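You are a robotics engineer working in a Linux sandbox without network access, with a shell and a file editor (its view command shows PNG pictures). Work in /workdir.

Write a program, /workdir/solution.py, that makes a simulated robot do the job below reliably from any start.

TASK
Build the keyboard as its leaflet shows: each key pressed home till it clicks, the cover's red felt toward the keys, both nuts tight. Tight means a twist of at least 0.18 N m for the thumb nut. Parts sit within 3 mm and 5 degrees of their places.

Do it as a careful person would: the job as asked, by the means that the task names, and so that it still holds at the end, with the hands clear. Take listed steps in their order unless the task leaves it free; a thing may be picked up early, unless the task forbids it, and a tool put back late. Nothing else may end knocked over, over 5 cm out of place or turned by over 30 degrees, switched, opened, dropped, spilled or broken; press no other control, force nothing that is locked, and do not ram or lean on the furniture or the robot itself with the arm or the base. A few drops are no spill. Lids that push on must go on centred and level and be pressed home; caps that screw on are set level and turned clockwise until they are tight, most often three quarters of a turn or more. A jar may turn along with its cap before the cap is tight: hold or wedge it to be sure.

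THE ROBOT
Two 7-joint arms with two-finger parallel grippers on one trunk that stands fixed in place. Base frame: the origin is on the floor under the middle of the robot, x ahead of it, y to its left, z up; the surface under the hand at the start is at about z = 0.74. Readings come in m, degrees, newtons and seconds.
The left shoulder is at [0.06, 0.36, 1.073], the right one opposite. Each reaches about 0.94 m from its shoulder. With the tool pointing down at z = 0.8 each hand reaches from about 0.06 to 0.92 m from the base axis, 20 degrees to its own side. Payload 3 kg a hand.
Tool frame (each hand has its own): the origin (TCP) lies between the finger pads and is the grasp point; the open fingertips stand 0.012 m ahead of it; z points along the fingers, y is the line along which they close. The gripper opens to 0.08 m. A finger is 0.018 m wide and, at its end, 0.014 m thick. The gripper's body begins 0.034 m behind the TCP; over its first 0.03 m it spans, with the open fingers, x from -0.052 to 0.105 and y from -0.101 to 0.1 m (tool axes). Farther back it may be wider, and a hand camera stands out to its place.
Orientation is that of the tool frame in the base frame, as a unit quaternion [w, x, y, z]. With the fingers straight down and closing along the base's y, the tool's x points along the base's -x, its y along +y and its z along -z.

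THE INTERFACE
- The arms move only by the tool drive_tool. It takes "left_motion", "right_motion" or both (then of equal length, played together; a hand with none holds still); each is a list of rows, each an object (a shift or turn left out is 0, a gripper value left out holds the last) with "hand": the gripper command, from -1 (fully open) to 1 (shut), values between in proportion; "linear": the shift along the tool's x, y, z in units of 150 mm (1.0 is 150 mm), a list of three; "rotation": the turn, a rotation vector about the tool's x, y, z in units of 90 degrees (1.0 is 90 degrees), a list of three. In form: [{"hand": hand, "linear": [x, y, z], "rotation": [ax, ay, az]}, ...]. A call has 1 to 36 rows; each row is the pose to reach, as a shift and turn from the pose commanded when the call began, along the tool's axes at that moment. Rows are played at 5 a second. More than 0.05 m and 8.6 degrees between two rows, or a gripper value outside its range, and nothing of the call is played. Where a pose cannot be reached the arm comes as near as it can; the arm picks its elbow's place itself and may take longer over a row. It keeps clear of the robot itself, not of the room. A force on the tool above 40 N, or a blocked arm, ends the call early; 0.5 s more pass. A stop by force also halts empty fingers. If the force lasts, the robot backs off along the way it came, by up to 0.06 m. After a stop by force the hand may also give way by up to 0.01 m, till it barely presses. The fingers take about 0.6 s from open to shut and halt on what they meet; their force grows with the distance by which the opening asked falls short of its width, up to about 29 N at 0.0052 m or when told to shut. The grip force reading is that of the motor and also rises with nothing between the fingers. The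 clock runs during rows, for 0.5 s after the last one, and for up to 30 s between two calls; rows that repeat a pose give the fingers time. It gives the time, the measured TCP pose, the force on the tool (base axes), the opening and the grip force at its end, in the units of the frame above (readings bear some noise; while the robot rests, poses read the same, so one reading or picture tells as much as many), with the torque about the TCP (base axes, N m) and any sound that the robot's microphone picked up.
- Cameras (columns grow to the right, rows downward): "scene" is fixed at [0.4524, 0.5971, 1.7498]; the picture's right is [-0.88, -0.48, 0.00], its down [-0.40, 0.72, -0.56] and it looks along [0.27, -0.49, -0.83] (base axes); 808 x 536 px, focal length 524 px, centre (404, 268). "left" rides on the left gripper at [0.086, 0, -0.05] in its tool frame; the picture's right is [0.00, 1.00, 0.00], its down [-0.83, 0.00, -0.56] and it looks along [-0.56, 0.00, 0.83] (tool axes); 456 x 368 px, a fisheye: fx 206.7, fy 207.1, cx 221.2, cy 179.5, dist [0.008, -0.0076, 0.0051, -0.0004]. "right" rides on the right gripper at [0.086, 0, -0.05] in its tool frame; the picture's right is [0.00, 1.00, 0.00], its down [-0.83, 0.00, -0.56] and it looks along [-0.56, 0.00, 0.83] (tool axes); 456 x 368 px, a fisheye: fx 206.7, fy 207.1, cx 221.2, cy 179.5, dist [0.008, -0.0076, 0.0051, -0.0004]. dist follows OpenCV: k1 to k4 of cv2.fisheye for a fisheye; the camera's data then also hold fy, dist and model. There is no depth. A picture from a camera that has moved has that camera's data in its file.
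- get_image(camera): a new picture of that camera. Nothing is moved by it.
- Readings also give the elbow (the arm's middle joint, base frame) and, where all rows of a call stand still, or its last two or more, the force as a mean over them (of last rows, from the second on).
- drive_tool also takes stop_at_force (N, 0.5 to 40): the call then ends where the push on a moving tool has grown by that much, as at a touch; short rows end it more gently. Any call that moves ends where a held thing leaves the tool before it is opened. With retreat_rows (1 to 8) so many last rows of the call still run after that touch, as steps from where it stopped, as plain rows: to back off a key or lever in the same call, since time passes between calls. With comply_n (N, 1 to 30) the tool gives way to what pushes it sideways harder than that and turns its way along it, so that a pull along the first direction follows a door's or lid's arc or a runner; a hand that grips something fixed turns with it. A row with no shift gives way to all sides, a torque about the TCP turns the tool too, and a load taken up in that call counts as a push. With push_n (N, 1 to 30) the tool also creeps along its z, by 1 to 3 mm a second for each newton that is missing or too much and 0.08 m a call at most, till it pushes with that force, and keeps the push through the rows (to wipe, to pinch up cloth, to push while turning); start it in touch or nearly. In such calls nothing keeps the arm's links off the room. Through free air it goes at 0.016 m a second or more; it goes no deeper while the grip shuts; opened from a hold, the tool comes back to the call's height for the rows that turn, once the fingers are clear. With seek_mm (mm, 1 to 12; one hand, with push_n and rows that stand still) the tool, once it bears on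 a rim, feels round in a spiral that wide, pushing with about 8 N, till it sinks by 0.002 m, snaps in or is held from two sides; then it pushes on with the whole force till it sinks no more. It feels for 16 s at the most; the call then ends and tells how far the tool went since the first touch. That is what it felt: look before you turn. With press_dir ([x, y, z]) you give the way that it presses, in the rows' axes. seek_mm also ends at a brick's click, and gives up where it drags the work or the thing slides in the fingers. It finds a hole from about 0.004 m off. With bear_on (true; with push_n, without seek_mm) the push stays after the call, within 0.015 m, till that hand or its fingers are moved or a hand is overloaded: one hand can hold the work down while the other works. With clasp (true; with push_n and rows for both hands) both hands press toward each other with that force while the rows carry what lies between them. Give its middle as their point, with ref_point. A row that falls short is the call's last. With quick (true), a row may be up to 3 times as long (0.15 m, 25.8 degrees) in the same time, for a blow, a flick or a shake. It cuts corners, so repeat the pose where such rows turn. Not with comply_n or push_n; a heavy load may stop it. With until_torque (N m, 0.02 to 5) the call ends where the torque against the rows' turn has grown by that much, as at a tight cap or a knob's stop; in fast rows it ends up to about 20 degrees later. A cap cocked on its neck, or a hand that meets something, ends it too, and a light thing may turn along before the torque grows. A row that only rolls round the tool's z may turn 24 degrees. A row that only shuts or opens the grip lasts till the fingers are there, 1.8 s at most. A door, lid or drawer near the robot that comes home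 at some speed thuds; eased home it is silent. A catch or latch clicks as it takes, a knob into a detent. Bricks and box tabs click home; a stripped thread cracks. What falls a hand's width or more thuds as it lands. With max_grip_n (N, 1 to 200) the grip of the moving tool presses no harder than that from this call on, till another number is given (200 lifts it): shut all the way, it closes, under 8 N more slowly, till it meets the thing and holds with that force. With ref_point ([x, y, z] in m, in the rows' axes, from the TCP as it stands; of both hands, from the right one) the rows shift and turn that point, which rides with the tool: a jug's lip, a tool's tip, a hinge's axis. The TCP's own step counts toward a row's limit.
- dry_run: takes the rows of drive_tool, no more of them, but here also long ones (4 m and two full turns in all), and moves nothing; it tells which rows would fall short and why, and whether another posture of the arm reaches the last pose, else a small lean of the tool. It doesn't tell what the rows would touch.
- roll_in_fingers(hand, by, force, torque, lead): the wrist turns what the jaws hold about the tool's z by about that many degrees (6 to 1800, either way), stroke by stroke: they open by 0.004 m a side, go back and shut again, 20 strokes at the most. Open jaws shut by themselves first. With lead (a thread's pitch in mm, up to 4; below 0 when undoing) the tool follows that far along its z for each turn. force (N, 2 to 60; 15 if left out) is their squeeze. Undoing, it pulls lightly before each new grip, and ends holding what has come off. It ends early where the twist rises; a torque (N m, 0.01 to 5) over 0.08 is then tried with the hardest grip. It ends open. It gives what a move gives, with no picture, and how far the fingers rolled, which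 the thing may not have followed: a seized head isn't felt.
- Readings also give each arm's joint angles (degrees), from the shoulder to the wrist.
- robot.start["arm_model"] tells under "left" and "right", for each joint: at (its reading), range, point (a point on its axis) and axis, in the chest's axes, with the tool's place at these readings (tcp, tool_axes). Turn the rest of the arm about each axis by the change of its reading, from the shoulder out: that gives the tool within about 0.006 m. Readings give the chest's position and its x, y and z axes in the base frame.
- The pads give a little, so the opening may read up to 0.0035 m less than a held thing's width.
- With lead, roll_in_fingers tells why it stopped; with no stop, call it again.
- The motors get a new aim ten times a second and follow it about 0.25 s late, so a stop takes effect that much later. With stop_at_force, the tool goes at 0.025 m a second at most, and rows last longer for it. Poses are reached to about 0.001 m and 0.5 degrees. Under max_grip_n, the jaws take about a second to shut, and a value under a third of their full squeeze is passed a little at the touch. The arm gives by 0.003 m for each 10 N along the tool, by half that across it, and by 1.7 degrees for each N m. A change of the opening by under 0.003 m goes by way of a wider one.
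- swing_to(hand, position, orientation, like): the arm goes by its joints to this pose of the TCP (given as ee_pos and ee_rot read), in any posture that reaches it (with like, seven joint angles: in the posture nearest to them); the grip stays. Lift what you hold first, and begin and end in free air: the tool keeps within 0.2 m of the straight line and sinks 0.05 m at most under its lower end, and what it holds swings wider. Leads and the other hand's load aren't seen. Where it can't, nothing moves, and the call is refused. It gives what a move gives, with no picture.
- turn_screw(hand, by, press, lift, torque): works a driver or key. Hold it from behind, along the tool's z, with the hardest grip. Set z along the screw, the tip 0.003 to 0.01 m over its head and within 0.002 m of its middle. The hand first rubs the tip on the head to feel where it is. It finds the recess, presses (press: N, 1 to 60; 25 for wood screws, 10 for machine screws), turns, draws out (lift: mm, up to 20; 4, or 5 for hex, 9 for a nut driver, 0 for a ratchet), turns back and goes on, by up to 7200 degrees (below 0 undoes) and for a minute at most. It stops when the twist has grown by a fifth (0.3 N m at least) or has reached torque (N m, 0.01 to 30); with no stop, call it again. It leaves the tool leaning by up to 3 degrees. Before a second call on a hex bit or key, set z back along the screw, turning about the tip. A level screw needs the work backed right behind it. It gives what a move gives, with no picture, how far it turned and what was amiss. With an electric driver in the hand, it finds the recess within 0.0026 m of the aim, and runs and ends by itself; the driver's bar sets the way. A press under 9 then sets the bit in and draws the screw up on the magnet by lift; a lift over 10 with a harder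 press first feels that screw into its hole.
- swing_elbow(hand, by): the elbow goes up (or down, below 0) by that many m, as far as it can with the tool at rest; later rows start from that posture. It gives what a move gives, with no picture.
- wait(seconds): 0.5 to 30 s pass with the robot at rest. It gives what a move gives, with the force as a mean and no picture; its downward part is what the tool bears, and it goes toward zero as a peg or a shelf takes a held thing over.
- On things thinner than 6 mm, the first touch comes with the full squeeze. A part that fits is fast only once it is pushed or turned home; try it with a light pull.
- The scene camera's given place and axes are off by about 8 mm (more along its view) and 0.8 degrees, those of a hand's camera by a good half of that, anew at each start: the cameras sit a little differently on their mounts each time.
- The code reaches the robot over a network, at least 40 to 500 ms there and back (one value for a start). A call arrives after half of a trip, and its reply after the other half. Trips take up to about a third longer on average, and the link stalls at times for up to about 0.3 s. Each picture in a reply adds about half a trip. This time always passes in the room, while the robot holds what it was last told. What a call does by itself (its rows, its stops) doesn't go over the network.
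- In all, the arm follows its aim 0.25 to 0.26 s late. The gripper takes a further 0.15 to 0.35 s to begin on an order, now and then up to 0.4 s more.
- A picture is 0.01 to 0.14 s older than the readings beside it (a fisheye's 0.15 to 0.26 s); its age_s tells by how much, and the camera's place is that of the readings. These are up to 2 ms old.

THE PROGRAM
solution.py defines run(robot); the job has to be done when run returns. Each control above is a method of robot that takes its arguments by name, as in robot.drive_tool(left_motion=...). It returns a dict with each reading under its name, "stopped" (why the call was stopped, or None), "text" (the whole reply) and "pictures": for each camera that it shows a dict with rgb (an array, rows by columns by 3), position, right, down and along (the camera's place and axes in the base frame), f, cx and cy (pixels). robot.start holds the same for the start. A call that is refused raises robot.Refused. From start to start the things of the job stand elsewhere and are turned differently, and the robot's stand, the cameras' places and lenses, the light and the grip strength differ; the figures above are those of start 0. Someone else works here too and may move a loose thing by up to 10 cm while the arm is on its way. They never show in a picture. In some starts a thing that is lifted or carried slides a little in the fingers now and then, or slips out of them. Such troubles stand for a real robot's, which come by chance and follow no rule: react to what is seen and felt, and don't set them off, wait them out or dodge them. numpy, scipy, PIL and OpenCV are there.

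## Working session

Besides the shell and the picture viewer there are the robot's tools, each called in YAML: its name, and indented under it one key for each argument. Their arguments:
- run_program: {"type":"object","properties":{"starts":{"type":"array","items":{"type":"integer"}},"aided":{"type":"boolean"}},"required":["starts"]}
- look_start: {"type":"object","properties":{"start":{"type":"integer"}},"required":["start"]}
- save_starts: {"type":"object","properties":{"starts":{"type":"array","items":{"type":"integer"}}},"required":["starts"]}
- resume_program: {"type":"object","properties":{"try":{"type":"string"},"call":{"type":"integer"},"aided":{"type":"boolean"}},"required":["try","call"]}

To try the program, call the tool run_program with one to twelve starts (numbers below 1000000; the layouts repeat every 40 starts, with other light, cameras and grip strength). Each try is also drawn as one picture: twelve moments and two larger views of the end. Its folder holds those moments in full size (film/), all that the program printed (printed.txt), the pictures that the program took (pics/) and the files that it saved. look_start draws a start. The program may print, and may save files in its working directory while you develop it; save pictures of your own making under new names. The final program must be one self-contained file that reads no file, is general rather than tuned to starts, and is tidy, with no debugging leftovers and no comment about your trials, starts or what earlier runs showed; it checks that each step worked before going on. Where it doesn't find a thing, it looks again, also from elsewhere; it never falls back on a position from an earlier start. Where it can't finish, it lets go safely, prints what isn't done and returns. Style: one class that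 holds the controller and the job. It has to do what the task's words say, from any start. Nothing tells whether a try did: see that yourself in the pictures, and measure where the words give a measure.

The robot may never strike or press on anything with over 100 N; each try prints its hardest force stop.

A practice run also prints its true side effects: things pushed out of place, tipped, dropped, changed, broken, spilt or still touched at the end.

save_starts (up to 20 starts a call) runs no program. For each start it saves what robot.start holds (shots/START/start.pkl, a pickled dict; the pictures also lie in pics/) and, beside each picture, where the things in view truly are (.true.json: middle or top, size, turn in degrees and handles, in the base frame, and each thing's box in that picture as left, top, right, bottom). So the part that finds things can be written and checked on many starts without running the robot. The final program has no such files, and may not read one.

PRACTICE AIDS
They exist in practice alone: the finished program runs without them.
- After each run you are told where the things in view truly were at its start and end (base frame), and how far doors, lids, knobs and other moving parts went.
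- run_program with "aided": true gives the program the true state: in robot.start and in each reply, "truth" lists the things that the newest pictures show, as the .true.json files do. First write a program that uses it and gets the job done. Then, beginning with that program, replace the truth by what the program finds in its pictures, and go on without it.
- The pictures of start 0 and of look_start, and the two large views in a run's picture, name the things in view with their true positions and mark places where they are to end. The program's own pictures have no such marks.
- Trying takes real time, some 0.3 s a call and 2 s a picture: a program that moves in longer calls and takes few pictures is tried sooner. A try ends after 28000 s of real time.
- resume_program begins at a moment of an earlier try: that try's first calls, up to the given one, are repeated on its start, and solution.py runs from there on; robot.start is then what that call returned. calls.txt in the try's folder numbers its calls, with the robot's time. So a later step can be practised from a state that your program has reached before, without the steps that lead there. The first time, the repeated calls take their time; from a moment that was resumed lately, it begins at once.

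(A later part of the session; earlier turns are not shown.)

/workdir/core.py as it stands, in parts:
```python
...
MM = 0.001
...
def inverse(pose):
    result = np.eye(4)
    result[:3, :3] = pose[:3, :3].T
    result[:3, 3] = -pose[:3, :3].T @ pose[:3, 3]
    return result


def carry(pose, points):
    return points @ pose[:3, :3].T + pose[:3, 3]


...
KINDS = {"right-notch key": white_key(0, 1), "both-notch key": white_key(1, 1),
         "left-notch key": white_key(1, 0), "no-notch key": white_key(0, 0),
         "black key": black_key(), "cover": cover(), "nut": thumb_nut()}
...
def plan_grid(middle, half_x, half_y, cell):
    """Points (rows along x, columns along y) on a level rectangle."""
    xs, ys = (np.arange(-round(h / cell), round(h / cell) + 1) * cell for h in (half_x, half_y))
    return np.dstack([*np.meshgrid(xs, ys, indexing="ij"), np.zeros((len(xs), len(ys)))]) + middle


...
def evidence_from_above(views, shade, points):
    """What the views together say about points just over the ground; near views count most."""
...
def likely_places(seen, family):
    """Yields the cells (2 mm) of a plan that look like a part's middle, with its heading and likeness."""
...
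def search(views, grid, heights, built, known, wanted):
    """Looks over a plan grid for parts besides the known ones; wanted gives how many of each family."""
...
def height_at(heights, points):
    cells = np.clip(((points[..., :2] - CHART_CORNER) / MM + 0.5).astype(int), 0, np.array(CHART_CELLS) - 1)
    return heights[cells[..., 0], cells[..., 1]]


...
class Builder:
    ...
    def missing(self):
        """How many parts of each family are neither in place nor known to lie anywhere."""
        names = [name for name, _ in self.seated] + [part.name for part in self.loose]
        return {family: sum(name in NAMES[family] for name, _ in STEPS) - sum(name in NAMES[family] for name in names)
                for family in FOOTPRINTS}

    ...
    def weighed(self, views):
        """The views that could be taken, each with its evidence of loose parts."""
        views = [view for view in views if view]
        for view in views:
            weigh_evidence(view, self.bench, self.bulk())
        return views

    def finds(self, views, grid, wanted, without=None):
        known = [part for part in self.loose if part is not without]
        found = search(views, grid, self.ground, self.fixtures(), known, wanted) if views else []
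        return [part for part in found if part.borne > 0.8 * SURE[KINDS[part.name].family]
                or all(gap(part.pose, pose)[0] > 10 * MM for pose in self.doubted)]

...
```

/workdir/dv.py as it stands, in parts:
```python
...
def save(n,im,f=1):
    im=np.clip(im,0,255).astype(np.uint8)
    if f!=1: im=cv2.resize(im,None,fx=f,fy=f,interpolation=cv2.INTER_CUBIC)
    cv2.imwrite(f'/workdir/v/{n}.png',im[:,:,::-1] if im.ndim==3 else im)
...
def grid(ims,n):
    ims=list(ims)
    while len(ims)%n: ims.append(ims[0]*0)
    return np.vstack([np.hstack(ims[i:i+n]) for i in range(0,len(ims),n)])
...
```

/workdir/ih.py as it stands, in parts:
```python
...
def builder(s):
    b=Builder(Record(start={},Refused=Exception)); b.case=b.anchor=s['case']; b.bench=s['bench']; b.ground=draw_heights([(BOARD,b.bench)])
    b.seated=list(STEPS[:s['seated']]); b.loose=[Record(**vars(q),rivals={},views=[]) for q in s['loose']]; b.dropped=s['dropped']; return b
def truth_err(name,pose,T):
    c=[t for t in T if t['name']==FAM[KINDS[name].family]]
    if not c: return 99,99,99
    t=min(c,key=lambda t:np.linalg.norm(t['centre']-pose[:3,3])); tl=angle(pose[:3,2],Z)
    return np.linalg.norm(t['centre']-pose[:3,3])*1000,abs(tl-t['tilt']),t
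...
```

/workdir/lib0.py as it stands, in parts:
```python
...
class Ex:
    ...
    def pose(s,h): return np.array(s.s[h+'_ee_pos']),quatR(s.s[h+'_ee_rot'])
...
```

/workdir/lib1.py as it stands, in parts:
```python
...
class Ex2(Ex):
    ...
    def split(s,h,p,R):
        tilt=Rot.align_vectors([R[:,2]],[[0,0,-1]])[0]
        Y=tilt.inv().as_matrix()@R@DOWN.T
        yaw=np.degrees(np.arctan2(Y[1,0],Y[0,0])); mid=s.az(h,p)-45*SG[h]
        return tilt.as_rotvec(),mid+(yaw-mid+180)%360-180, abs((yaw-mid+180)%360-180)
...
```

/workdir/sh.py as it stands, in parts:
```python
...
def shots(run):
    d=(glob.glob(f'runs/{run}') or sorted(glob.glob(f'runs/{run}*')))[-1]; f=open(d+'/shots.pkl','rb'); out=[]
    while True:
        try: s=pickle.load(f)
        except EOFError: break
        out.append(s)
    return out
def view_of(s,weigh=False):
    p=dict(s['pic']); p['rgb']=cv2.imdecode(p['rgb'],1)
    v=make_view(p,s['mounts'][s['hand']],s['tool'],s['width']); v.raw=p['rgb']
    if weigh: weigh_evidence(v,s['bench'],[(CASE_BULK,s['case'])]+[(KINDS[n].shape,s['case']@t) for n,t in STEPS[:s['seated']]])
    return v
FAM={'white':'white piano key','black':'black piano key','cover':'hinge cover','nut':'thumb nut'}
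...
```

```bash
cd /workdir; W=170 ./lq 021_start13 540 1400 | grep -v "notch" | awk '!/do_step/' | head -64
```

```text
#551 choose_move = <move left [628.6 323.2 769] yaw -81 lean 31 op 34 tw 0 n 3 cost 4.9 -> [622.5 313.7 810.1] yaw -60 lean 59>
#554 SETBACK in confirm: a black key has been moved
#558 found <black key [506.9 338.2 767.2 -112.5 114.3 -25.4] sc 0.69 b 0.64 in 0.21 ar 0.02 ld 0.02 | d [-82.1 513.2 0.2] yaw 119 tilt 155/0>
#567 SETBACK in inspect: the black key is no longer where it was
#571 found <black key [635.5 138 766.5 -180 -1.7 0] sc 0.55 b 0.47 in 0.33 ar 0.05 ld 0.03 | d [-172.5 237 -0.5] yaw -69 tilt 180/0>
#579 SETBACK in inspect: the black key is no longer where it was
#583 survey 
#633 found <black key [835.1 -395.6 765.7 18.2 8.7 -70.8] sc 0.79 b 0.55 in 0.88 ar 0.09 ld 0.08 | d [-0.9 1.4 0.7] yaw 3 tilt 19/17>
#635 choose_move = <move left [628.6 323.2 769] yaw -81 lean 31 op 34 tw 0 n 3 cost 4.9 -> [622.5 313.7 810.1] yaw -60 lean 59>
#648 set_down [619.5 318.9 812 -110.4 -29.6 -110.4] [619.5 318.9 812 -110.4 -29.6 -110.4]
#667 choose_move = <move left [627.1 326.9 810.1] yaw 28 lean 59 op 32 tw 0 n 2 cost 3.1 -> [622.7 277.1 771.2] yaw -90 lean 31> 
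#678 set_down [619.6 278.9 761 0 0 90] [619.6 278.9 761 0 0 90]
#695 choose_move = <move left [622 274.5 776.9] yaw -90 lean 0 op 32 tw 0 n 1 cost 1.4 -> [654.9 -83.9 790.8] yaw -180 lean 0> 
#733 found <black key [807.1 -99.1 766.9 0 0 70.5] sc 0.65 b 0.47 in 0.82 ar 0.22 ld 0.10 | d [-0.9 -0.1 -0.1] yaw 1 tilt 0/0>
#733 inspect <black key [807.1 -99.1 766.9 0 0 70.5] sc 0.65 b 0.47 in 0.82 ar 0.22 ld 0.10 | d [-0.9 -0.1 -0.1] yaw 1 tilt 0/0>
#736 choose_move = <move right [802.5 -97.5 767.8] yaw -19 lean 16 op 80 tw 0 n 2 cost 4.6 -> [544.6 -63.7 767.9] yaw 150 lean 16> 
#742 SETBACK in pick: the hand touched something on its way to the black key
#758 found <black key [809.1 -97.7 766.9 0 0 69.6] sc 0.63 b 0.46 in 0.70 ar 0.16 ld 0.05 | d [1.1 1.3 -0.1] yaw -0 tilt 0/0>
#758 inspect <black key [809.1 -97.7 766.9 0 0 69.6] sc 0.63 b 0.46 in 0.70 ar 0.16 ld 0.05 | d [1.1 1.3 -0.1] yaw -0 tilt 0/0>
#759 choose_move = <move right [804 -95.8 774.3] yaw -20 lean 16 op 80 tw 0 n 2 cost 4.7 -> [543 -66 774.4] yaw 120 lean 16> 
#770 set_down [540.3 -61.3 767 0 0 -150] [540.3 -61.3 767 0 0 -150]
#789 inspect <black key [541.2 -62.6 766.8 0 0 -149.4] sc 0.78 b 0.57 in 0.86 ar 0.17 ld 0.06 | d [1.2 1.4 -0.2] yaw 1 tilt 0/0>
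#790 choose_move = <move right [544.7 -60.6 779.7] yaw 31 lean 0 op 27 tw 0 n 1 cost 0.9 -> [677.4 49.9 793.8] yaw -180 lean 0> 
#830 inspect <black key [590.4 -173.9 766.8 0 0.1 149.8] sc 0.82 b 0.59 in 0.92 ar 0.15 ld 0.08 | d [1.4 1.1 -0.2] yaw -0 tilt 0/0>
#831 choose_move = <move right [593.8 -175.9 779.7] yaw 150 lean 0 op 27 tw 0 n 1 cost 0.6 -> [678.3 -20.4 793.7] yaw 0 lean 0> 
#871 inspect <black key [476.4 -330.2 760.3 14.7 -5.8 -137.2] sc 0.86 b 0.58 in 0.98 ar 0.04 ld 0.16 | d [0.4 1.8 -1.7] yaw 2 tilt 12/13>
#872 choose_move = <move right [476.7 -327.1 774.8] yaw 42 lean 8 op 27 tw 0 n 1 cost 1.9 -> [677.2 -67.1 794.9] yaw -180 lean 8> 
#884  r 16 ['quick'] [651.1 -101.1 837.9] yaw 163 lean 7 F [0.3, 1.1, -1.0] M 0.02 w 0.0 j5 -58 STOP stopped in row 12 (right hand): the held thing left the tool; the com
#884 SETBACK in lower_in: the black key left the fingers
#897 found <black key [583.5 -218 757.9 -73.5 62.3 -62.3] sc 0.78 b 0.62 in 0.70 ar 0.13 ld 0.10 | d [-0.5 0 -0.1] yaw 179 tilt 90/90>
#907 inspect <black key [584.5 -217.5 757.7 -73.9 61.5 -61.5] sc 0.82 b 0.61 in 0.87 ar 0.18 ld 0.05 | d [0.5 0.5 -0.3] yaw -180 tilt 90/90> 
#908 choose_move = <move right [584.7 -217.5 768.9] yaw -170 lean 31 op 80 tw 0 n 2 cost 4.8 -> [566.2 -251.8 770.8] yaw 60 lean 45> 
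#923 inspect <cover [660.2 -324.4 756.6 -0.1 0 9.5] sc 1.09 b 0.73 in 0.81 ar 0.11 ld 0.24 | d [1.2 1.6 -0.4] yaw 0 tilt 0/0> 
#923 SETBACK in pick: the hand touched something on its way to the black key
#939 inspect <black key [584.5 -216.3 757.2 -73.8 61.5 -61.4] sc 0.84 b 0.63 in 0.88 ar 0.17 ld 0.07 | d [0.5 0.7 -0.8] yaw -179 tilt 90/90> 
#940 choose_move = <move right [584.5 -216.3 773.4] yaw 11 lean 43 op 80 tw 0 n 2 cost 5.1 -> [614.2 -189 771.8] yaw 150 lean 33> 
#954 inspect <cover [660 -324.9 756.2 -0.1 0 9.3] sc 1.12 b 0.76 in 0.82 ar 0.10 ld 0.25 | d [1 1.1 -0.8] yaw 0 tilt 0/0> 
#954 SETBACK in pick: the hand touched something on its way to the black key
#970 inspect <black key [584.5 -216.3 756.9 -73.8 61.5 -61.4] sc 0.84 b 0.63 in 0.88 ar 0.17 ld 0.07 | d [0.5 0.7 -1.1] yaw -179 tilt 90/90> 
#970 best_push = <push right [606.5 -187.8 769.3] yaw 11 lean 0 op 0 way -169 len 0.018000000000000002> 
#988 inspect <black key [571.4 -221.2 757.9 -79.4 50.4 -50.4] sc 0.83 b 0.62 in 0.88 ar 0.17 ld 0.04 | d [0.4 1.8 -0.1] yaw -180 tilt 90/90> 
#989 choose_move = <move right [571.5 -221.1 769.1] yaw 25 lean 43 op 80 tw 0 n 2 cost 4.5 -> [610 -186.5 770.7] yaw 150 lean 33> 
#1000 set_down [600.6 -181.1 766.9 0 0 60] [600.6 -181.1 767.9 -12.7 -7.3 59.7]
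#1016 found <black key [603.3 -183.5 766.8 0 -0.1 60.2] sc 0.69 b 0.49 in 0.87 ar 0.21 ld 0.11 | d [0.3 0.5 -0.2] yaw 0 tilt 0/0>
#1016 inspect <black key [603.3 -183.5 766.8 0 -0.1 60.2] sc 0.69 b 0.49 in 0.87 ar 0.21 ld 0.11 | d [0.3 0.5 -0.2] yaw 0 tilt 0/0>
#1017 choose_move = <move right [601.3 -187 779.7] yaw 60 lean 0 op 27 tw 0 n 1 cost 0.6 -> [678.1 -67.6 793.7] yaw 0 lean 0> 
#1056 found <black key [777.3 -365.7 766.8 0 0.1 -127.1] sc 0.64 b 0.43 in 0.81 ar 0.11 ld 0.07 | d [1.3 1.3 -0.2] yaw -0 tilt 0/0>
#1056 inspect <black key [777.3 -365.7 766.8 0 0.1 -127.1] sc 0.64 b 0.43 in 0.81 ar 0.11 ld 0.07 | d [1.3 1.3 -0.2] yaw -0 tilt 0/0>
#1057 choose_move = <move right [769 -376.6 780.6] yaw 53 lean 31 op 27 tw 0 n 2 cost 5.1 -> [587.7 -333 780.7] yaw 120 lean 31> 
#1067 set_down [580.9 -321.2 766.9 0 0 -60] [580.9 -321.2 766.9 0 0 -60]
#1083 inspect <black key [578.4 -322.7 766.8 -0.1 0 -60.1] sc 0.93 b 0.68 in 0.92 ar 0.09 ld 0.10 | d [0.4 1.3 -0.2] yaw -0 tilt 0/0>
#1084 choose_move = <move right [576.5 -319.2 779.7] yaw 120 lean 0 op 27 tw 0 n 1 cost 2.2 -> [677.6 26.5 793.7] yaw -180 lean 0> 
#1120 found <black key [837 -396.1 764.7 13.8 10.8 -70.4] sc 0.74 b 0.53 in 0.81 ar 0.11 ld 0.06 | d [1 0.9 -0.3] yaw 2 tilt 16/16>
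#1120 inspect <black key [837 -396.1 764.6 13.6 10.8 -70.4] sc 0.74 b 0.53 in 0.81 ar 0.11 ld 0.07 | d [1 0.9 -0.4] yaw 2 tilt 16/16>
#1120 SETBACK in nudge: no way to get at the black key
#1128 found <black key [837.1 -396 764.5 13.5 9.9 -71] sc 0.74 b 0.53 in 0.81 ar 0.12 ld 0.06 | d [1.1 1 -0.5] yaw 1 tilt 16/16>
#1128 inspect <black key [837.1 -396 764.6 13.8 9.8 -71] sc 0.74 b 0.53 in 0.81 ar 0.12 ld 0.07 | d [1.1 1 -0.4] yaw 1 tilt 16/16>
#1128 SETBACK in nudge: no way to get at the black key
#1136 found <black key [837.1 -396 764.7 13.9 10.4 -70.8] sc 0.73 b 0.52 in 0.82 ar 0.12 ld 0.07 | d [1.1 1 -0.3] yaw 1 tilt 16/16>
#1136 inspect <black key [837.2 -395.9 764.6 14.2 9.8 -70.9] sc 0.75 b 0.54 in 0.82 ar 0.12 ld 0.08 | d [1.2 1.1 -0.4] yaw 1 tilt 16/16>
#1136 SETBACK in nudge: no way to get at the black key
#1144 found <black key [836.9 -396 764.7 13.8 10.2 -70.8] sc 0.74 b 0.54 in 0.81 ar 0.12 ld 0.06 | d [0.9 1 -0.3] yaw 1 tilt 16/16>
#1144 inspect <black key [836.9 -396 764.7 13.7 10.1 -70.8] sc 0.74 b 0.54 in 0.81 ar 0.12 ld 0.06 | d [0.9 1 -0.3] yaw 1 tilt 16/16>
#1144 SETBACK in nudge: no way to get at the black key
```

```bash
cd /workdir; W=170 ./lq 021_start13 1145 1480 | grep -vE "found|no way" | awk '!/do_step/' | awk '/inspect <black key \[83/{c++; if(c%4!=1) next} {print}' | head -30; echo; W=150 ./lq 021_start13 81 330 "hemmed|best_push|SETBACK|black" | head -30
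```

```text
#1152 inspect <black key [837.1 -395.8 764.7 14.1 9.7 -71] sc 0.75 b 0.54 in 0.81 ar 0.11 ld 0.07 | d [1.1 1.2 -0.3] yaw 1 tilt 16/16>
#1184 inspect <black key [837.1 -396 764.8 13.9 10.6 -70.7] sc 0.74 b 0.53 in 0.82 ar 0.12 ld 0.05 | d [1.1 1 -0.2] yaw 1 tilt 16/16>
#1201 choose_move = <move right [822.6 -401.1 765.7] yaw 16 lean 39 op 80 tw 0 n 2 cost 8.8 -> [580.9 -356.4 768.9] yaw 90 lean 32> 
#1209 SETBACK in pick: the hand touched something on its way to the black key
#1233 inspect <black key [836.5 -396.4 764.8 14.9 10.3 -68.5] sc 0.73 b 0.52 in 0.81 ar 0.12 ld 0.04 | d [1.5 1.6 -0.2] yaw 2 tilt 17/16>
#1265 inspect <black key [836.9 -396.3 764.8 15 9.7 -67.5] sc 0.72 b 0.52 in 0.79 ar 0.11 ld 0.07 | d [1.9 1.7 -0.2] yaw 3 tilt 17/16>
#1274 choose_move = <move right [833.2 -396.2 768.7] yaw 173 lean 46 op 80 tw -25 n 2 cost 13.1 -> [583.2 -341.2 770.8] yaw -0 lean 38> 
#1284 SETBACK in pick: the fingers did not get the black key squarely
#1303 inspect <black key [840.5 -396.1 755 0 0 -178.8] sc 0.64 b 0.45 in 0.76 ar 0.14 ld 0.08 | d [-9.5 0.9 0] yaw -180 tilt 0/0>
#1304 choose_move = <move right [827 -396.4 780.3] yaw 1 lean 38 op 27 tw 0 n 2 cost 7.3 -> [587.6 -352.8 792.3] yaw 120 lean 38> 
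#1315 set_down [580.9 -341.2 766.9 0 0 -60] [580.9 -341.2 766.9 0 0 -60]
#1333 inspect <black key [577.1 -332 766.7 0.1 0 120.1] sc 0.85 b 0.60 in 0.92 ar 0.10 ld 0.12 | d [0.1 1 -0.3] yaw 0 tilt 0/0>
#1334 choose_move = <move right [579.1 -335.4 779.6] yaw 120 lean 0 op 27 tw 0 n 1 cost 2.1 -> [677.9 -44.6 793.5] yaw 0 lean 0> 
#1364 choose_move = <move right [656.2 -301.7 765.6] yaw 99 lean 0 op 64 tw 0 n 1 cost 0.8 -> [730.2 3.4 798.8] yaw 90 lean 0> 
#1403 inspect <nut [436.3 -128.3 746.4 0 0 0] sc 1.11 b 0.79 in 0.91 ar 0.00 ld 0.54 | d [0.3 1.7 0.4] yaw 75 tilt 0/0>
#1405 choose_move = <move left [436.3 -128.3 755.8] yaw -43 lean 0 op 41 tw 0 n 1 cost 0.6 -> [738.4 49.1 809.9] yaw -0 lean 0> 

#113 found <black key [505.7 334.1 767 0 0 -121.6] sc 0.43 b 0.32 in 0.47 ar 0.10 ld 0.03 | d [-312.3 351.1 0] yaw -165 tilt 0/0>
#113 inspect <black key [505.7 334.1 767 0 0 -121.6] sc 0.43 b 0.32 in 0.47 ar 0.10 ld 0.03 | d [-312.3 351.1 0] yaw -165 tilt 0/0>
#130 hemmed_in = [[<black key [817.3 -16.4 766.9 0 0 42.3] sc 0.82 b 0.59 in 0.94 ar 0.19 ld 0.06 | d [-0.7 0.6 -0.1] yaw -1 tilt 0/0>, [681.8 -44.4 7
#140 found <black key [819.1 -15.1 766.9 0 0 42.9] sc 0.67 b 0.50 in 0.72 ar 0.15 ld 0.07 | d [1.1 1.9 -0.1] yaw -0 tilt 0/0>
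#140 inspect <black key [819 -15.2 766.9 0 0 42.9] sc 0.67 b 0.50 in 0.72 ar 0.15 ld 0.08 | d [1 1.8 -0.1] yaw -0 tilt 0/0>
#162 hemmed_in = []
```

```bash
cd /workdir; W=165 ./lq 021_start12 81 1010 "hemmed|best_push|SETBACK|black|survey" | head -60
```

```text
#89 found <black key [573.9 246.7 768.6 -28.9 -9 34.6] sc 0.45 b 0.32 in 0.47 ar 0.05 ld 0.01 | d [-223.1 404.7 1.6] yaw -16 tilt 30/0>
#99 found <black key [511.6 294.6 767.1 0 0 90.3] sc 0.42 b 0.37 in 0.19 ar 0.02 ld 0.02 | d [-285.4 452.6 0.1] yaw 39 tilt 0/0>
#99 inspect <black key [575 248.6 786.6 -2.7 1.4 35.5] sc 0.46 b 0.40 in 0.32 ar 0.14 ld 0.03 | d [-222 406.6 19.6] yaw -16 tilt 3/0>
#99 hemmed_in = [[<left-notch key [802 6.8 761 0 0 88.4] sc 0.95 b 0.74 in 0.69 ar 0.00 ld 0.05 | d [0 0.8 0] yaw 0 tilt 0/0>, [660.4 -129.9 775 0 0 0.2]]]
#107 best_push = <push right [822.2 48.6 780.3] yaw 179 lean 38 op 0 way 179 len 0.03>
#128 hemmed_in = [[<left-notch key [793.6 7.9 760.9 0 0 90.9] sc 1.01 b 0.75 in 0.87 ar 0.00 ld 0.05 | d [0.6 0.9 -0.1] yaw -0 tilt 0/0>, [660.4 -129.9 775 0 0 0.2]]
#128 best_push = <push left [769.2 53.5 775.3] yaw 14 lean 16 op 0 way 1 len 0.03>
#149 hemmed_in = []
#258 SETBACK in set_down: no free way for the right hand
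#317 SETBACK in inspect: a black key has been moved
#321 found <black key [569.5 246.3 766.5 171.5 54.6 0] sc 0.89 b 0.71 in 0.62 ar 0.04 ld 0.00 | d [-227.5 404.3 -0.5] yaw -16 tilt 180/0>
#352 SETBACK in inspect: a black key has been moved
#356 found <black key [569.4 246.4 766.5 -54.6 171.5 0] sc 0.88 b 0.72 in 0.56 ar 0.04 ld 0.02 | d [-227.6 404.4 -0.5] yaw 164 tilt 180/0>
#358 SETBACK in pick: no free way for the right hand
#368 SETBACK in pick: no free way for the right hand
#633 do_step black key [21.5 70.5 15 0 0 0]
#644 found <black key [797.3 -157.2 767 0 0 50.6] sc 0.58 b 0.47 in 0.78 ar 0.42 ld 0.08 | d [0.3 0.8 0] yaw -0 tilt 0/0>
#644 inspect <black key [797.3 -157.1 767 0 0 50.7] sc 0.58 b 0.47 in 0.78 ar 0.42 ld 0.08 | d [0.3 0.9 0] yaw -0 tilt 0/0>
#676 found <black key [542.5 -132.8 766.9 -0.1 -0.1 150.5] sc 0.75 b 0.54 in 0.92 ar 0.22 ld 0.08 | d [0.5 1.2 -0.1] yaw 1 tilt 0/0>
#676 inspect <black key [542.5 -132.8 766.9 -0.1 -0.1 150.5] sc 0.75 b 0.54 in 0.92 ar 0.22 ld 0.08 | d [0.5 1.2 -0.1] yaw 1 tilt 0/0>
#703 do_step black key [21.5 0 15 0 0 0]
#713 inspect <black key [737.1 -281.8 766.8 0 0 166] sc 0.78 b 0.58 in 0.89 ar 0.21 ld 0.09 | d [0.1 1.2 -0.2] yaw 0 tilt 0/0> 
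#744 do_step black key [21.5 -47 15 0 0 0]
#755 found <black key [512.3 262.6 767 0 -0.1 -89.2] sc 0.46 b 0.41 in 0.18 ar 0.02 ld 0.02 | d [-168.7 263.6 -14] yaw -89 tilt 0/0>
#765 found <black key [511.4 265.2 767 0 0 90.3] sc 0.41 b 0.36 in 0.20 ar 0.02 ld 0.02 | d [-169.6 266.2 -14] yaw 90 tilt 0/0>
#765 inspect <black key [511.4 265.2 767 0 0 90.3] sc 0.41 b 0.36 in 0.20 ar 0.02 ld 0.02 | d [-169.6 266.2 -14] yaw 90 tilt 0/0>
#776 found <black key [504.6 -391.8 766.9 0 0 -165.8] sc 0.74 b 0.49 in 0.92 ar 0.09 ld 0.10 | d [0.6 1.2 -0.1] yaw 0 tilt 0/0>
#776 inspect <black key [504.6 -391.8 766.9 0 0 -165.9] sc 0.74 b 0.49 in 0.92 ar 0.09 ld 0.10 | d [0.6 1.2 -0.1] yaw 0 tilt 0/0>
#805 do_step black key [21.5 47 15 0 0 0]
#819 SETBACK in pick: the fingers did not get the black key squarely
#836 SETBACK in inspect: the black key is no longer where it was
#844 found <black key [643.9 86.5 766.6 -180 -1.6 0] sc 0.60 b 0.52 in 0.34 ar 0.06 ld 0.01 | d [-37.1 87.5 -14.4] yaw 1 tilt 180/0>
#852 SETBACK in inspect: the black key is no longer where it was
#856 found <black key [649.7 79.2 757.9 0.5 -127 -127] sc 0.39 b 0.33 in 0.27 ar 0.08 ld 0.01 | d [-31.3 80.2 -23.1] yaw -180 tilt 90/0>
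#866 SETBACK in inspect: the black key is no longer where it was
#866 survey 
#916 found <black key [832.3 -425.6 767 0 0 -74.3] sc 0.77 b 0.51 in 0.91 ar 0.03 ld 0.08 | d [0.3 1.4 0] yaw 1 tilt 0/0>
#924 found <black key [833.1 -425.8 767 0 0 -74.7] sc 0.73 b 0.52 in 0.85 ar 0.13 ld 0.05 | d [1.1 1.2 0] yaw 0 tilt 0/0>
#924 inspect <black key [833.1 -425.8 766.9 0 0 -74.7] sc 0.73 b 0.52 in 0.85 ar 0.13 ld 0.06 | d [1.1 1.2 -0.1] yaw 0 tilt 0/0>
#934 SETBACK in pick: the fingers did not get the black key squarely
#950 SETBACK in inspect: the black key is no longer where it was
#954 found <black key [809.6 -431 766.5 178.6 22.3 0] sc 0.65 b 0.53 in 0.77 ar 0.36 ld 0.01 | d [-1.4 1 -0.5] yaw -1 tilt 180/0>
#962 found <black key [811.3 -430.9 767 0 0 15.5] sc 0.62 b 0.47 in 0.92 ar 0.41 ld 0.04 | d [0.3 1.1 0] yaw 0 tilt 0/0>
#962 inspect <black key [811.3 -430.9 767 0 0 15.5] sc 0.62 b 0.47 in 0.92 ar 0.41 ld 0.04 | d [0.3 1.1 0] yaw 0 tilt 0/0>
#989 found <black key [562.2 -390.6 766.8 0 0 120.2] sc 0.77 b 0.52 in 0.93 ar 0.10 ld 0.10 | d [0.2 0.4 -0.2] yaw 0 tilt 0/0>
#989 inspect <black key [562.2 -390.6 766.8 0 0 120.2] sc 0.77 b 0.52 in 0.93 ar 0.10 ld 0.10 | d [0.2 0.4 -0.2] yaw 0 tilt 0/0>
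```

```bash
cd /workdir; cat ih.py | head -60; cat sh.py; ls runs; du -sh runs
```

```text
"""replay of inspect calls"""
from sh import *
import re
def cases(r):
    S=shots(r); L=open(f'runs/{r}/log.txt').read().split('\n'); out=[]
    for i,l in enumerate(L):
        m=re.search(r'#(\d+) +inspect <(.*?) \[(.*?)\]',l)
        if not m: continue
        n0=int(m[1]); j=i+1
        while j<len(L) and not re.search(r'inspect = |SETBACK in inspect|CRASH',L[j]): j+=1
        if j==len(L): continue
        n1=int(re.search(r'#(\d+)',L[j])[1]); V=[s for s in S if n0<s['n']<=n1]
        if V: out.append(dict(r=r,n=n0,name=m[2],pos=np.array(m[3].split(),float),V=V,res=L[j]))
    return out
def builder(s):
    b=Builder(Record(start={},Refused=Exception)); b.case=b.anchor=s['case']; b.bench=s['bench']; b.ground=draw_heights([(BOARD,b.bench)])
    b.seated=list(STEPS[:s['seated']]); b.loose=[Record(**vars(q),rivals={},views=[]) for q in s['loose']]; b.dropped=s['dropped']; return b
def truth_err(name,pose,T):
    c=[t for t in T if t['name']==FAM[KINDS[name].family]]
    if not c: return 99,99,99
    t=min(c,key=lambda t:np.linalg.norm(t['centre']-pose[:3,3])); tl=angle(pose[:3,2],Z)
    return np.linalg.norm(t['centre']-pose[:3,3])*1000,abs(tl-t['tilt']),t
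def replay(c):
    b=builder(c['V'][0]); part=min(b.loose,key=lambda q:np.linalg.norm(q.pose[:3,3]*1000-c['pos'][:3])); V=[view_of(s) for s in c['V']]; it=iter(V)
    b.look=lambda *a,**k:next(it,None); b.check_neighbours=lambda *a:None; T=sum([s['truth'] or [] for s in c['V']],[]); prior=part.pose
    t0=time.process_time()
    try: b.inspect(part); e=truth_err(part.name,part.pose,T); return dict(r=c['r'],n=c['n'],name=part.name,pose=part.pose,e=e[0],dt=e[1],b=part.borne,sc=part.score,ld=getattr(part,'lead',0),ins=part.inside,ar=part.around,per=part.perched,cpu=time.process_time()-t0,nv=len(V))
    except Setback: return dict(r=c['r'],n=c['n'],name=part.name,pose=None,e=truth_err(part.name,prior,T)[0],cpu=time.process_time()-t0,nv=len(V))
def show(x): return f"{x['r'][1:3]}_{x['r'][9:]}#{x['n']} {x['name'][:5]} v{x['nv']} "+(f"LOST near {x['e']:.0f}" if x['pose'] is None else f"e {x['e']:.1f}/{x['dt']:.0f} b {x['b']:.2f} in {x['ins']:.2f}/{x['ar']:.2f} ld {x['ld']:.2f} {'P' if x['per'] else ''}")
if __name__=='__main__':
    tag,k=sys.argv[1],int(sys.argv[2]); fams=sys.argv[3].split(','); out=[]
    for run in sorted(glob.glob('runs/01[79]_*')+glob.glob('runs/02*'))[k::2]:
        for c in cases(run[5:]):
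            if KINDS[c['name']].family in fams: out.append(replay(c))
        pickle.dump(out,open(f'ih_{tag}_{k}.pkl','wb'))
import pickle,glob,cv2,numpy as np
from dv import *
def shots(run):
    d=(glob.glob(f'runs/{run}') or sorted(glob.glob(f'runs/{run}*')))[-1]; f=open(d+'/shots.pkl','rb'); out=[]
    while True:
        try: s=pickle.load(f)
        except EOFError: break
        out.append(s)
    return out
def view_of(s,weigh=False):
    p=dict(s['pic']); p['rgb']=cv2.imdecode(p['rgb'],1)
    v=make_view(p,s['mounts'][s['hand']],s['tool'],s['width']); v.raw=p['rgb']
    if weigh: weigh_evidence(v,s['bench'],[(CASE_BULK,s['case'])]+[(KINDS[n].shape,s['case']@t) for n,t in STEPS[:s['seated']]])
    return v
FAM={'white':'white piano key','black':'black piano key','cover':'hinge cover','nut':'thumb nut'}
def held_truth(s):
    h=s['held']; c=(s['tool']@h.gripped)[:3,3]
    return min([t for t in s['truth'] if t['name']==FAM[KINDS[h.name].family]],key=lambda t:np.linalg.norm(t['centre']-c))
def holds(run):
    out=[]
    for s in shots(run):
        if s['held'] and 'sight_load' in s['stack']+['sight_load']:
            if 'pick' in s['stack']: out.append([])
            out[-1].append(s)
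    return out
003_start0
004_start0
005_start13
005_start18
005_start2
005_start28
005_start35
005_start4
006_start0
007_start0
008_start0
009_start0
010_start0
011_start0
012_start3
013_start3
014_start3
015_start3
015_start5
016_start3
017_start0
017_start1
017_start11
017_start18
017_start2
017_start28
017_start4
017_start6
017_start8
017_start9
018_start4
019_start0
019_start10
019_start18
019_start2
019_start35
019_start4
019_start8
019_start9
020_start13
021_start10
021_start12
021_start13
021_start14
021_start15
021_start16
021_start17
021_start19
021_start28
021_start7
3.2G	runs
```

```bash
cd /workdir; cat > st1.py <<'E'
import re,glob,numpy as np
rows=[]
for f in sorted(glob.glob('runs/0[12][19]_*/log.txt')):
    if not f.startswith(('runs/019','runs/021')): continue
    for l in open(f):
        m=re.search(r'#(\d+) +(found|inspect = None) <(black key|cover|nut|\S+-notch key) \[(.*?)\] (PERCHED )?sc (\S+) b (\S+) in (\S+) ar (\S+) ld (\S+).*\| d \[(.*?)\]',l)
        if m:
            d=np.linalg.norm([float(x) for x in m[11].split()]); fam='white' if 'notch' in m[3] else m[3]
            rows.append((fam,m[2][0],float(m[6]),float(m[7]),float(m[8]),float(m[9]),d,f[5:17].split('/')[0],m[1],m[4]))
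for fam in ('black key','cover','nut','white'):
    T=np.array([r[2:6] for r in rows if r[0]==fam and r[6]<20]); F=[r for r in rows if r[0]==fam and r[6]>=20]
    print(fam,len(T),len(F))
    for name,v in (('sc',T[:,0]),('b',T[:,1]),('in',T[:,2]),('in-ar',T[:,2]-T[:,3])): print('  true',name,np.round(np.percentile(v,[0,1,3,10,50]),2))
    print('  false:',' '.join(f"{r[1]}({r[3]:.2f},{r[4]:.2f},{r[5]:.2f})" for r in F))
    if fam=='black key': print('  weak true:',' '.join(f"{r[1]}({r[3]:.2f},{r[4]:.2f},{r[5]:.2f}){r[7][2]}_{r[7][9:]}#{r[8]}" for r in rows if r[0]==fam and r[6]<20 and (r[4]<0.56 or r[4]-r[5]<0.33 or r[3]<0.38)))
E
python st1.py
```

```text
black key 551 52
  true sc [0.43 0.44 0.46 0.54 0.72]
  true b [0.3  0.3  0.31 0.39 0.51]
  true in [0.36 0.54 0.56 0.59 0.84]
  true in-ar [0.18 0.19 0.2  0.42 0.68]
  false: f(0.41,0.35,0.05) f(0.30,0.23,0.07) f(0.31,0.20,0.04) i(0.31,0.20,0.04) f(0.37,0.36,0.04) f(0.35,0.39,0.06) f(0.37,0.76,0.21) f(0.41,0.70,0.40) f(0.49,0.34,0.04) f(0.38,0.39,0.01) f(0.41,0.94,0.36) f(0.42,0.93,0.38) f(0.65,0.28,0.07) f(0.30,0.49,0.21) f(0.53,0.35,0.17) f(0.37,0.32,0.05) f(0.38,0.59,0.19) f(0.31,0.42,0.12) i(0.31,0.42,0.12) f(0.41,0.44,0.02) f(0.51,0.54,0.04) f(0.46,0.18,0.02) f(0.44,0.70,0.42) f(0.53,0.86,0.49) f(0.35,0.64,0.28) i(0.35,0.64,0.28) f(0.44,0.34,0.05) f(0.32,0.47,0.05) f(0.37,0.19,0.02) i(0.40,0.32,0.14) f(0.71,0.62,0.04) f(0.72,0.56,0.04) f(0.41,0.18,0.02) f(0.36,0.20,0.02) i(0.36,0.20,0.02) f(0.52,0.34,0.06) f(0.33,0.27,0.08) f(0.58,0.25,0.07) f(0.32,0.47,0.10) i(0.32,0.47,0.10) f(0.64,0.21,0.02) f(0.47,0.33,0.05) f(0.60,0.64,0.07) f(0.62,0.25,0.03) f(0.55,0.78,0.17) f(0.45,0.34,0.07) i(0.45,0.34,0.07) f(0.40,0.26,0.06) f(0.46,0.30,0.01) f(0.51,0.32,0.16) f(0.60,0.19,0.04) f(0.61,0.28,0.11)
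  weak true: f(0.57,0.54,0.11)9_10#163 i(0.57,0.54,0.11)9_10#163 f(0.35,0.61,0.11)9_10#188 i(0.44,0.49,0.17)9_10#188 f(0.40,0.60,0.42)9_10#220 i(0.40,0.60,0.42)9_10#220 f(0.36,0.75,0.45)9_10#250 i(0.40,0.64,0.41)9_10#250 f(0.31,0.75,0.28)9_10#278 i(0.39,0.64,0.41)9_10#278 f(0.42,0.61,0.41)9_10#305 i(0.41,0.64,0.41)9_10#305 f(0.41,0.61,0.42)9_10#333 i(0.40,0.65,0.41)9_10#333 f(0.40,0.61,0.42)9_10#360 i(0.40,0.64,0.41)9_10#360 i(0.40,0.64,0.40)9_10#388 f(0.40,0.61,0.41)9_10#417 i(0.40,0.64,0.41)9_10#417 f(0.41,0.61,0.40)9_10#445 i(0.41,0.61,0.40)9_10#445 f(0.37,0.61,0.42)9_10#472 i(0.38,0.64,0.41)9_10#472 f(0.38,0.59,0.40)9_10#1129 i(0.38,0.59,0.40)9_10#1129 f(0.40,0.60,0.41)9_10#1154 i(0.39,0.63,0.40)9_10#1154 f(0.39,0.59,0.40)9_10#1179 i(0.39,0.62,0.39)9_10#1179 f(0.42,0.60,0.40)9_10#1203 i(0.42,0.60,0.40)9_10#1203 f(0.41,0.59,0.40)9_10#1228 i(0.40,0.63,0.40)9_10#1228 f(0.41,0.60,0.40)9_10#1253 i(0.41,0.60,0.40)9_10#1253 f(0.41,0.59,0.39)9_10#1278 i(0.41,0.59,0.39)9_10#1278 f(0.30,0.89,0.42)9_10#1307 i(0.30,0.89,0.42)9_10#1307 f(0.35,0.76,0.33)9_10#1372 f(0.37,0.72,0.32)9_10#1380 i(0.37,0.71,0.34)9_10#1380 f(0.30,0.88,0.30)9_10#1398 f(0.31,0.87,0.36)9_10#1412 f(0.31,0.90,0.30)9_10#1420 f(0.31,0.84,0.34)9_10#1430 i(0.31,0.84,0.34)9_10#1430 f(0.33,0.91,0.48)9_10#1449 f(0.35,0.94,0.40)9_10#1461 f(0.35,0.91,0.65)9_10#1469 f(0.31,0.91,0.45)9_10#1477 i(0.31,0.91,0.45)9_10#1477 f(0.31,0.93,0.05)9_18#80 f(0.36,0.88,0.01)9_2#205 f(0.36,0.95,0.02)9_2#219 f(0.35,0.91,0.01)9_2#1067 f(0.30,0.89,0.08)9_2#1075 f(0.35,0.87,0.01)9_2#1087 f(0.35,0.88,0.04)9_2#1095 i(0.35,0.88,0.04)9_2#1095 f(0.31,0.93,0.05)9_2#1116 f(0.33,0.98,0.00)9_2#1128 f(0.31,0.99,0.02)9_2#1153 f(0.37,0.93,0.00)9_2#1157 f(0.30,0.86,0.00)9_2#1166 i(0.31,0.94,0.05)9_2#1174 i(0.30,0.95,0.05)9_2#1206 f(0.33,0.90,0.01)9_2#1248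 f(0.35,0.90,0.00)9_2#1268 f(0.35,0.90,0.00)9_2#1288 f(0.35,0.90,0.02)9_2#1308 f(0.34,0.92,0.00)9_2#1328 i(0.31,0.81,0.03)9_2#1336 f(0.35,0.92,0.13)9_35#878 f(0.33,0.94,0.10)9_35#898 f(0.32,0.89,0.10)9_35#908 i(0.32,0.89,0.10)9_35#908 f(0.34,0.85,0.23)9_8#258 f(0.34,0.89,0.22)9_9#947 f(0.64,0.36,0.11)1_10#261 i(0.64,0.36,0.11)1_10#261 f(0.37,0.79,0.13)1_10#1039 f(0.48,0.55,0.13)1_10#1516 i(0.48,0.55,0.13)1_10#1516 f(0.52,0.54,0.19)1_10#1534 i(0.52,0.54,0.19)1_10#1534 f(0.34,0.61,0.10)1_16#412
cover 42 7
  true sc [0.52 0.57 0.66 0.74 0.96]
  true b [0.37 0.37 0.38 0.43 0.64]
  true in [0.41 0.46 0.52 0.57 0.72]
  true in-ar [0.25 0.33 0.45 0.48 0.62]
  false: f(0.45,0.20,0.03) f(0.49,0.67,0.15) f(0.30,0.40,0.04) f(0.32,0.38,0.02) f(0.31,0.24,0.01) f(0.47,0.67,0.13) f(0.33,0.45,0.03)
nut 95 50
  true sc [0.47 0.59 0.62 0.71 1.07]
  true b [0.27 0.34 0.46 0.51 0.8 ]
  true in [0.   0.55 0.74 0.84 0.96]
  true in-ar [0.   0.47 0.58 0.66 0.76]
  false: f(0.41,0.46,0.21) f(0.35,0.63,0.27) f(0.35,0.91,0.21) f(0.44,0.61,0.26) f(0.31,0.61,0.25) f(0.49,0.64,0.24) f(0.38,0.62,0.30) f(0.48,0.58,0.11) f(0.38,0.93,0.34) f(0.38,1.00,0.34) f(0.42,0.90,0.31) f(0.44,0.98,0.83) f(0.41,0.87,0.31) f(0.50,0.57,0.12) f(0.34,0.61,0.27) f(0.47,0.67,0.35) f(0.35,0.64,0.26) f(0.50,0.66,0.26) f(0.36,0.69,0.27) f(0.32,0.64,0.21) f(0.45,0.64,0.19) f(0.46,0.60,0.19) f(0.40,0.65,0.20) f(0.45,0.54,0.19) f(0.54,0.54,0.24) f(0.46,0.59,0.14) f(0.46,0.61,0.19) f(0.43,0.93,0.36) f(0.39,0.43,0.19) f(0.53,0.65,0.21) f(0.41,0.57,0.12) f(0.38,0.61,0.28) f(0.50,0.59,0.16) f(0.48,0.61,0.23) f(0.45,0.56,0.21) f(0.40,0.58,0.11) f(0.55,0.58,0.25) f(0.50,0.64,0.25) f(0.50,0.57,0.11) f(0.52,0.58,0.23) f(0.43,0.61,0.23) f(0.49,0.60,0.27) f(0.41,0.59,0.24) f(0.43,0.64,0.20) f(0.48,0.60,0.16) f(0.44,0.59,0.12) f(0.49,0.66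,0.24) f(0.49,0.60,0.17) f(0.50,0.54,0.18) f(0.34,0.43,0.22)
white 444 3
  true sc [0.65 0.73 0.8  0.9  1.05]
  true b [0.41 0.49 0.57 0.67 0.8 ]
  true in [0.54 0.65 0.68 0.74 0.86]
  true in-ar [0.54 0.64 0.66 0.72 0.86]
  false: f(0.57,0.83,0.08) f(0.47,0.45,0.05) f(0.41,0.38,0.06)
```

```bash
cd /workdir; cat > sv.py <<'E'
"""replay of the first survey"""
from ih import *
def first_survey(r,k=0):
    S=shots(r); groups=[]; prev=False
    for s in S:
        cur=s['stack'][-1:]==['survey']
        if cur and not prev: groups.append([])
        if cur: groups[-1].append(s)
        prev=cur
    return groups
def run1(r,verbose=False):
    V=first_survey(r)[0]; b=builder(V[0]); views=b.weighed([view_of(s) for s in V]); T={}
    for s in V:
        for t in s['truth']: T[(t['name'],tuple(np.round(t['centre'],2)))]=t
    grid_=carry(b.bench, plan_grid(np.array([-0.07, 0.02, 0]), 0.33, 0.58, 2 * MM)); t0=time.process_time()
    F=b.finds(views,grid_,b.missing()); out=[]
    for p in F:
        e=truth_err(p.name,p.pose,list(T.values()))[0]
        if e>20: out.append(f"FALSE {p.name[:5]} {np.round(p.pose[:2,3]*1000)} b{p.borne:.2f} i{p.inside:.2f}/{p.around:.2f}")
    for t in T.values():
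        if t['name'] in FAM.values() and not any(FAM[KINDS[p.name].family]==t['name'] and np.linalg.norm(p.pose[:3,3]-t['centre'])<.02 for p in F):
            out.append(f"MISS {t['name'][:5]} {np.round(carry(inverse(b.bench),np.array(t['centre']))*1000)} t{t['tilt']}")
    return f"{r[1:3]}_{r[9:]} n{len(V)} cpu{time.process_time()-t0:.0f} "+'; '.join(out)
if __name__=='__main__':
    R=[r[5:] for r in sorted(glob.glob('runs/017_*')+glob.glob('runs/019_*')+glob.glob('runs/02[1-9]_*'))]
    if len(sys.argv)>2: R=[a.replace('_','_start') for a in sys.argv[2:]]
    for r in R[int(sys.argv[1])%2::2] if int(sys.argv[1])<2 else R: print(run1(r),flush=True)
E
export OMP_NUM_THREADS=1 OPENBLAS_NUM_THREADS=1; (timeout 560 python sv.py 0 > sv0.txt 2>&1 &) ; timeout 560 python sv.py 1 > sv1.txt 2>&1; sleep 15; cat sv0.txt sv1.txt | sort | sed -E 's/\[ +/[/g; s/\.( |\])/\1/g; s/ +/ /g'
```

```text
17_0 n12 cpu39 FALSE cover [567 -32] b0.44 i0.20/0.04; FALSE black [706 -454] b0.44 i0.33/0.05; MISS hinge [-23 -414 -15] t7; MISS black [-127 -4 1] t0
17_1 n12 cpu33 
17_11 n12 cpu34 
17_18 n24 cpu54 
17_2 n24 cpu56 FALSE cover [653 -328] b0.36 i0.67/0.22; MISS hinge [-5 -249 -9] t0
17_28 n12 cpu46 FALSE black [608 356] b0.74 i0.43/0.09; MISS black [74 -253 1] t0
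17_4 n12 cpu50 
17_6 n12 cpu36 
17_8 n12 cpu43 MISS hinge [-2 -415 -13] t5
17_9 n24 cpu53 FALSE black [589 497] b0.61 i0.66/0.05; MISS black [132 -424 -11] t0
19_0 n12 cpu35 FALSE cover [567 -28] b0.45 i0.20/0.03; FALSE black [702 -456] b0.41 i0.35/0.05; MISS hinge [-24 -414 -15] t7; MISS black [-127 -4 1] t0
19_10 n12 cpu50 FALSE cover [889 5] b0.48 i0.67/0.15; FALSE black [660 -228] b0.43 i0.70/0.42; MISS hinge [-50 -275 -9] t0; MISS black [168 38 1] t0
19_18 n12 cpu40 
19_2 n36 cpu58 FALSE cover [653 -328] b0.35 i0.67/0.21; MISS hinge [-5 -249 -9] t0
19_35 n12 cpu52 
19_4 n12 cpu51 FALSE nut [506 289] b0.41 i0.46/0.21; MISS hinge [9 -299 -9] t0; MISS thumb [165 -328 -8] t0
19_8 n12 cpu43 FALSE cover [899 152] b0.32 i0.38/0.02; FALSE black [656 455] b0.67 i0.31/0.06; MISS hinge [-2 -415 -13] t5; MISS black [159 73 1] t0
19_9 n24 cpu45 FALSE black [589 497] b0.66 i0.54/0.06; MISS black [132 -424 -11] t0
21_10 n12 cpu42 FALSE cover [887 -1] b0.47 i0.67/0.13; FALSE black [658 -228] b0.44 i0.70/0.42; MISS hinge [-50 -275 -9] t0; MISS black [168 38 1] t0
21_12 n12 cpu53 FALSE black [577 249] b0.44 i0.34/0.05; MISS black [171 -356 1] t0
21_13 n12 cpu42 FALSE black [497 306] b0.58 i0.25/0.07; MISS black [175 -376 -1] t17
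```

```bash
cd /workdir; cat > sv2.py <<'E'
from sv import *
ims=[]
for a in sys.argv[1:]:
    r=a.replace('_','_start'); V=first_survey(r)[0][:12]; b=builder(V[0]); views=b.weighed([view_of(s) for s in V])
    g=carry(b.bench, plan_grid(np.array([-0.07, 0.02, 0]), 0.33, 0.58, 2 * MM)); g[...,2]=height_at(b.ground,g)+8*MM
    for v in views: v.unexplained=v.evidence
    e=evidence_from_above(views,'dark',g); im=cv2.cvtColor((e*255).astype(np.uint8),cv2.COLOR_GRAY2RGB)
    for fam,col in (('black',(255,0,0)),('cover',(0,255,0))):
        for k,(row,c,yaw,l) in enumerate(itertools.islice(likely_places(e,fam),10 if fam=='black' else 5)):
            cv2.putText(im,f"{k}:{l*100:.0f}",(int(c)+6,int(row)+(12 if fam=='cover' else -4)),0,.4,col,1); cv2.circle(im,(int(c),int(row)),2,col,-1)
    cv2.putText(im,a,(5,15),0,.5,(255,255,0),1); ims.append(im)
save('a',grid(ims,2))
E
export OMP_NUM_THREADS=1 OPENBLAS_NUM_THREADS=1; python sv2.py 021_10 021_12 021_13 019_8 019_9 019_0
```

```text
(no output)
```

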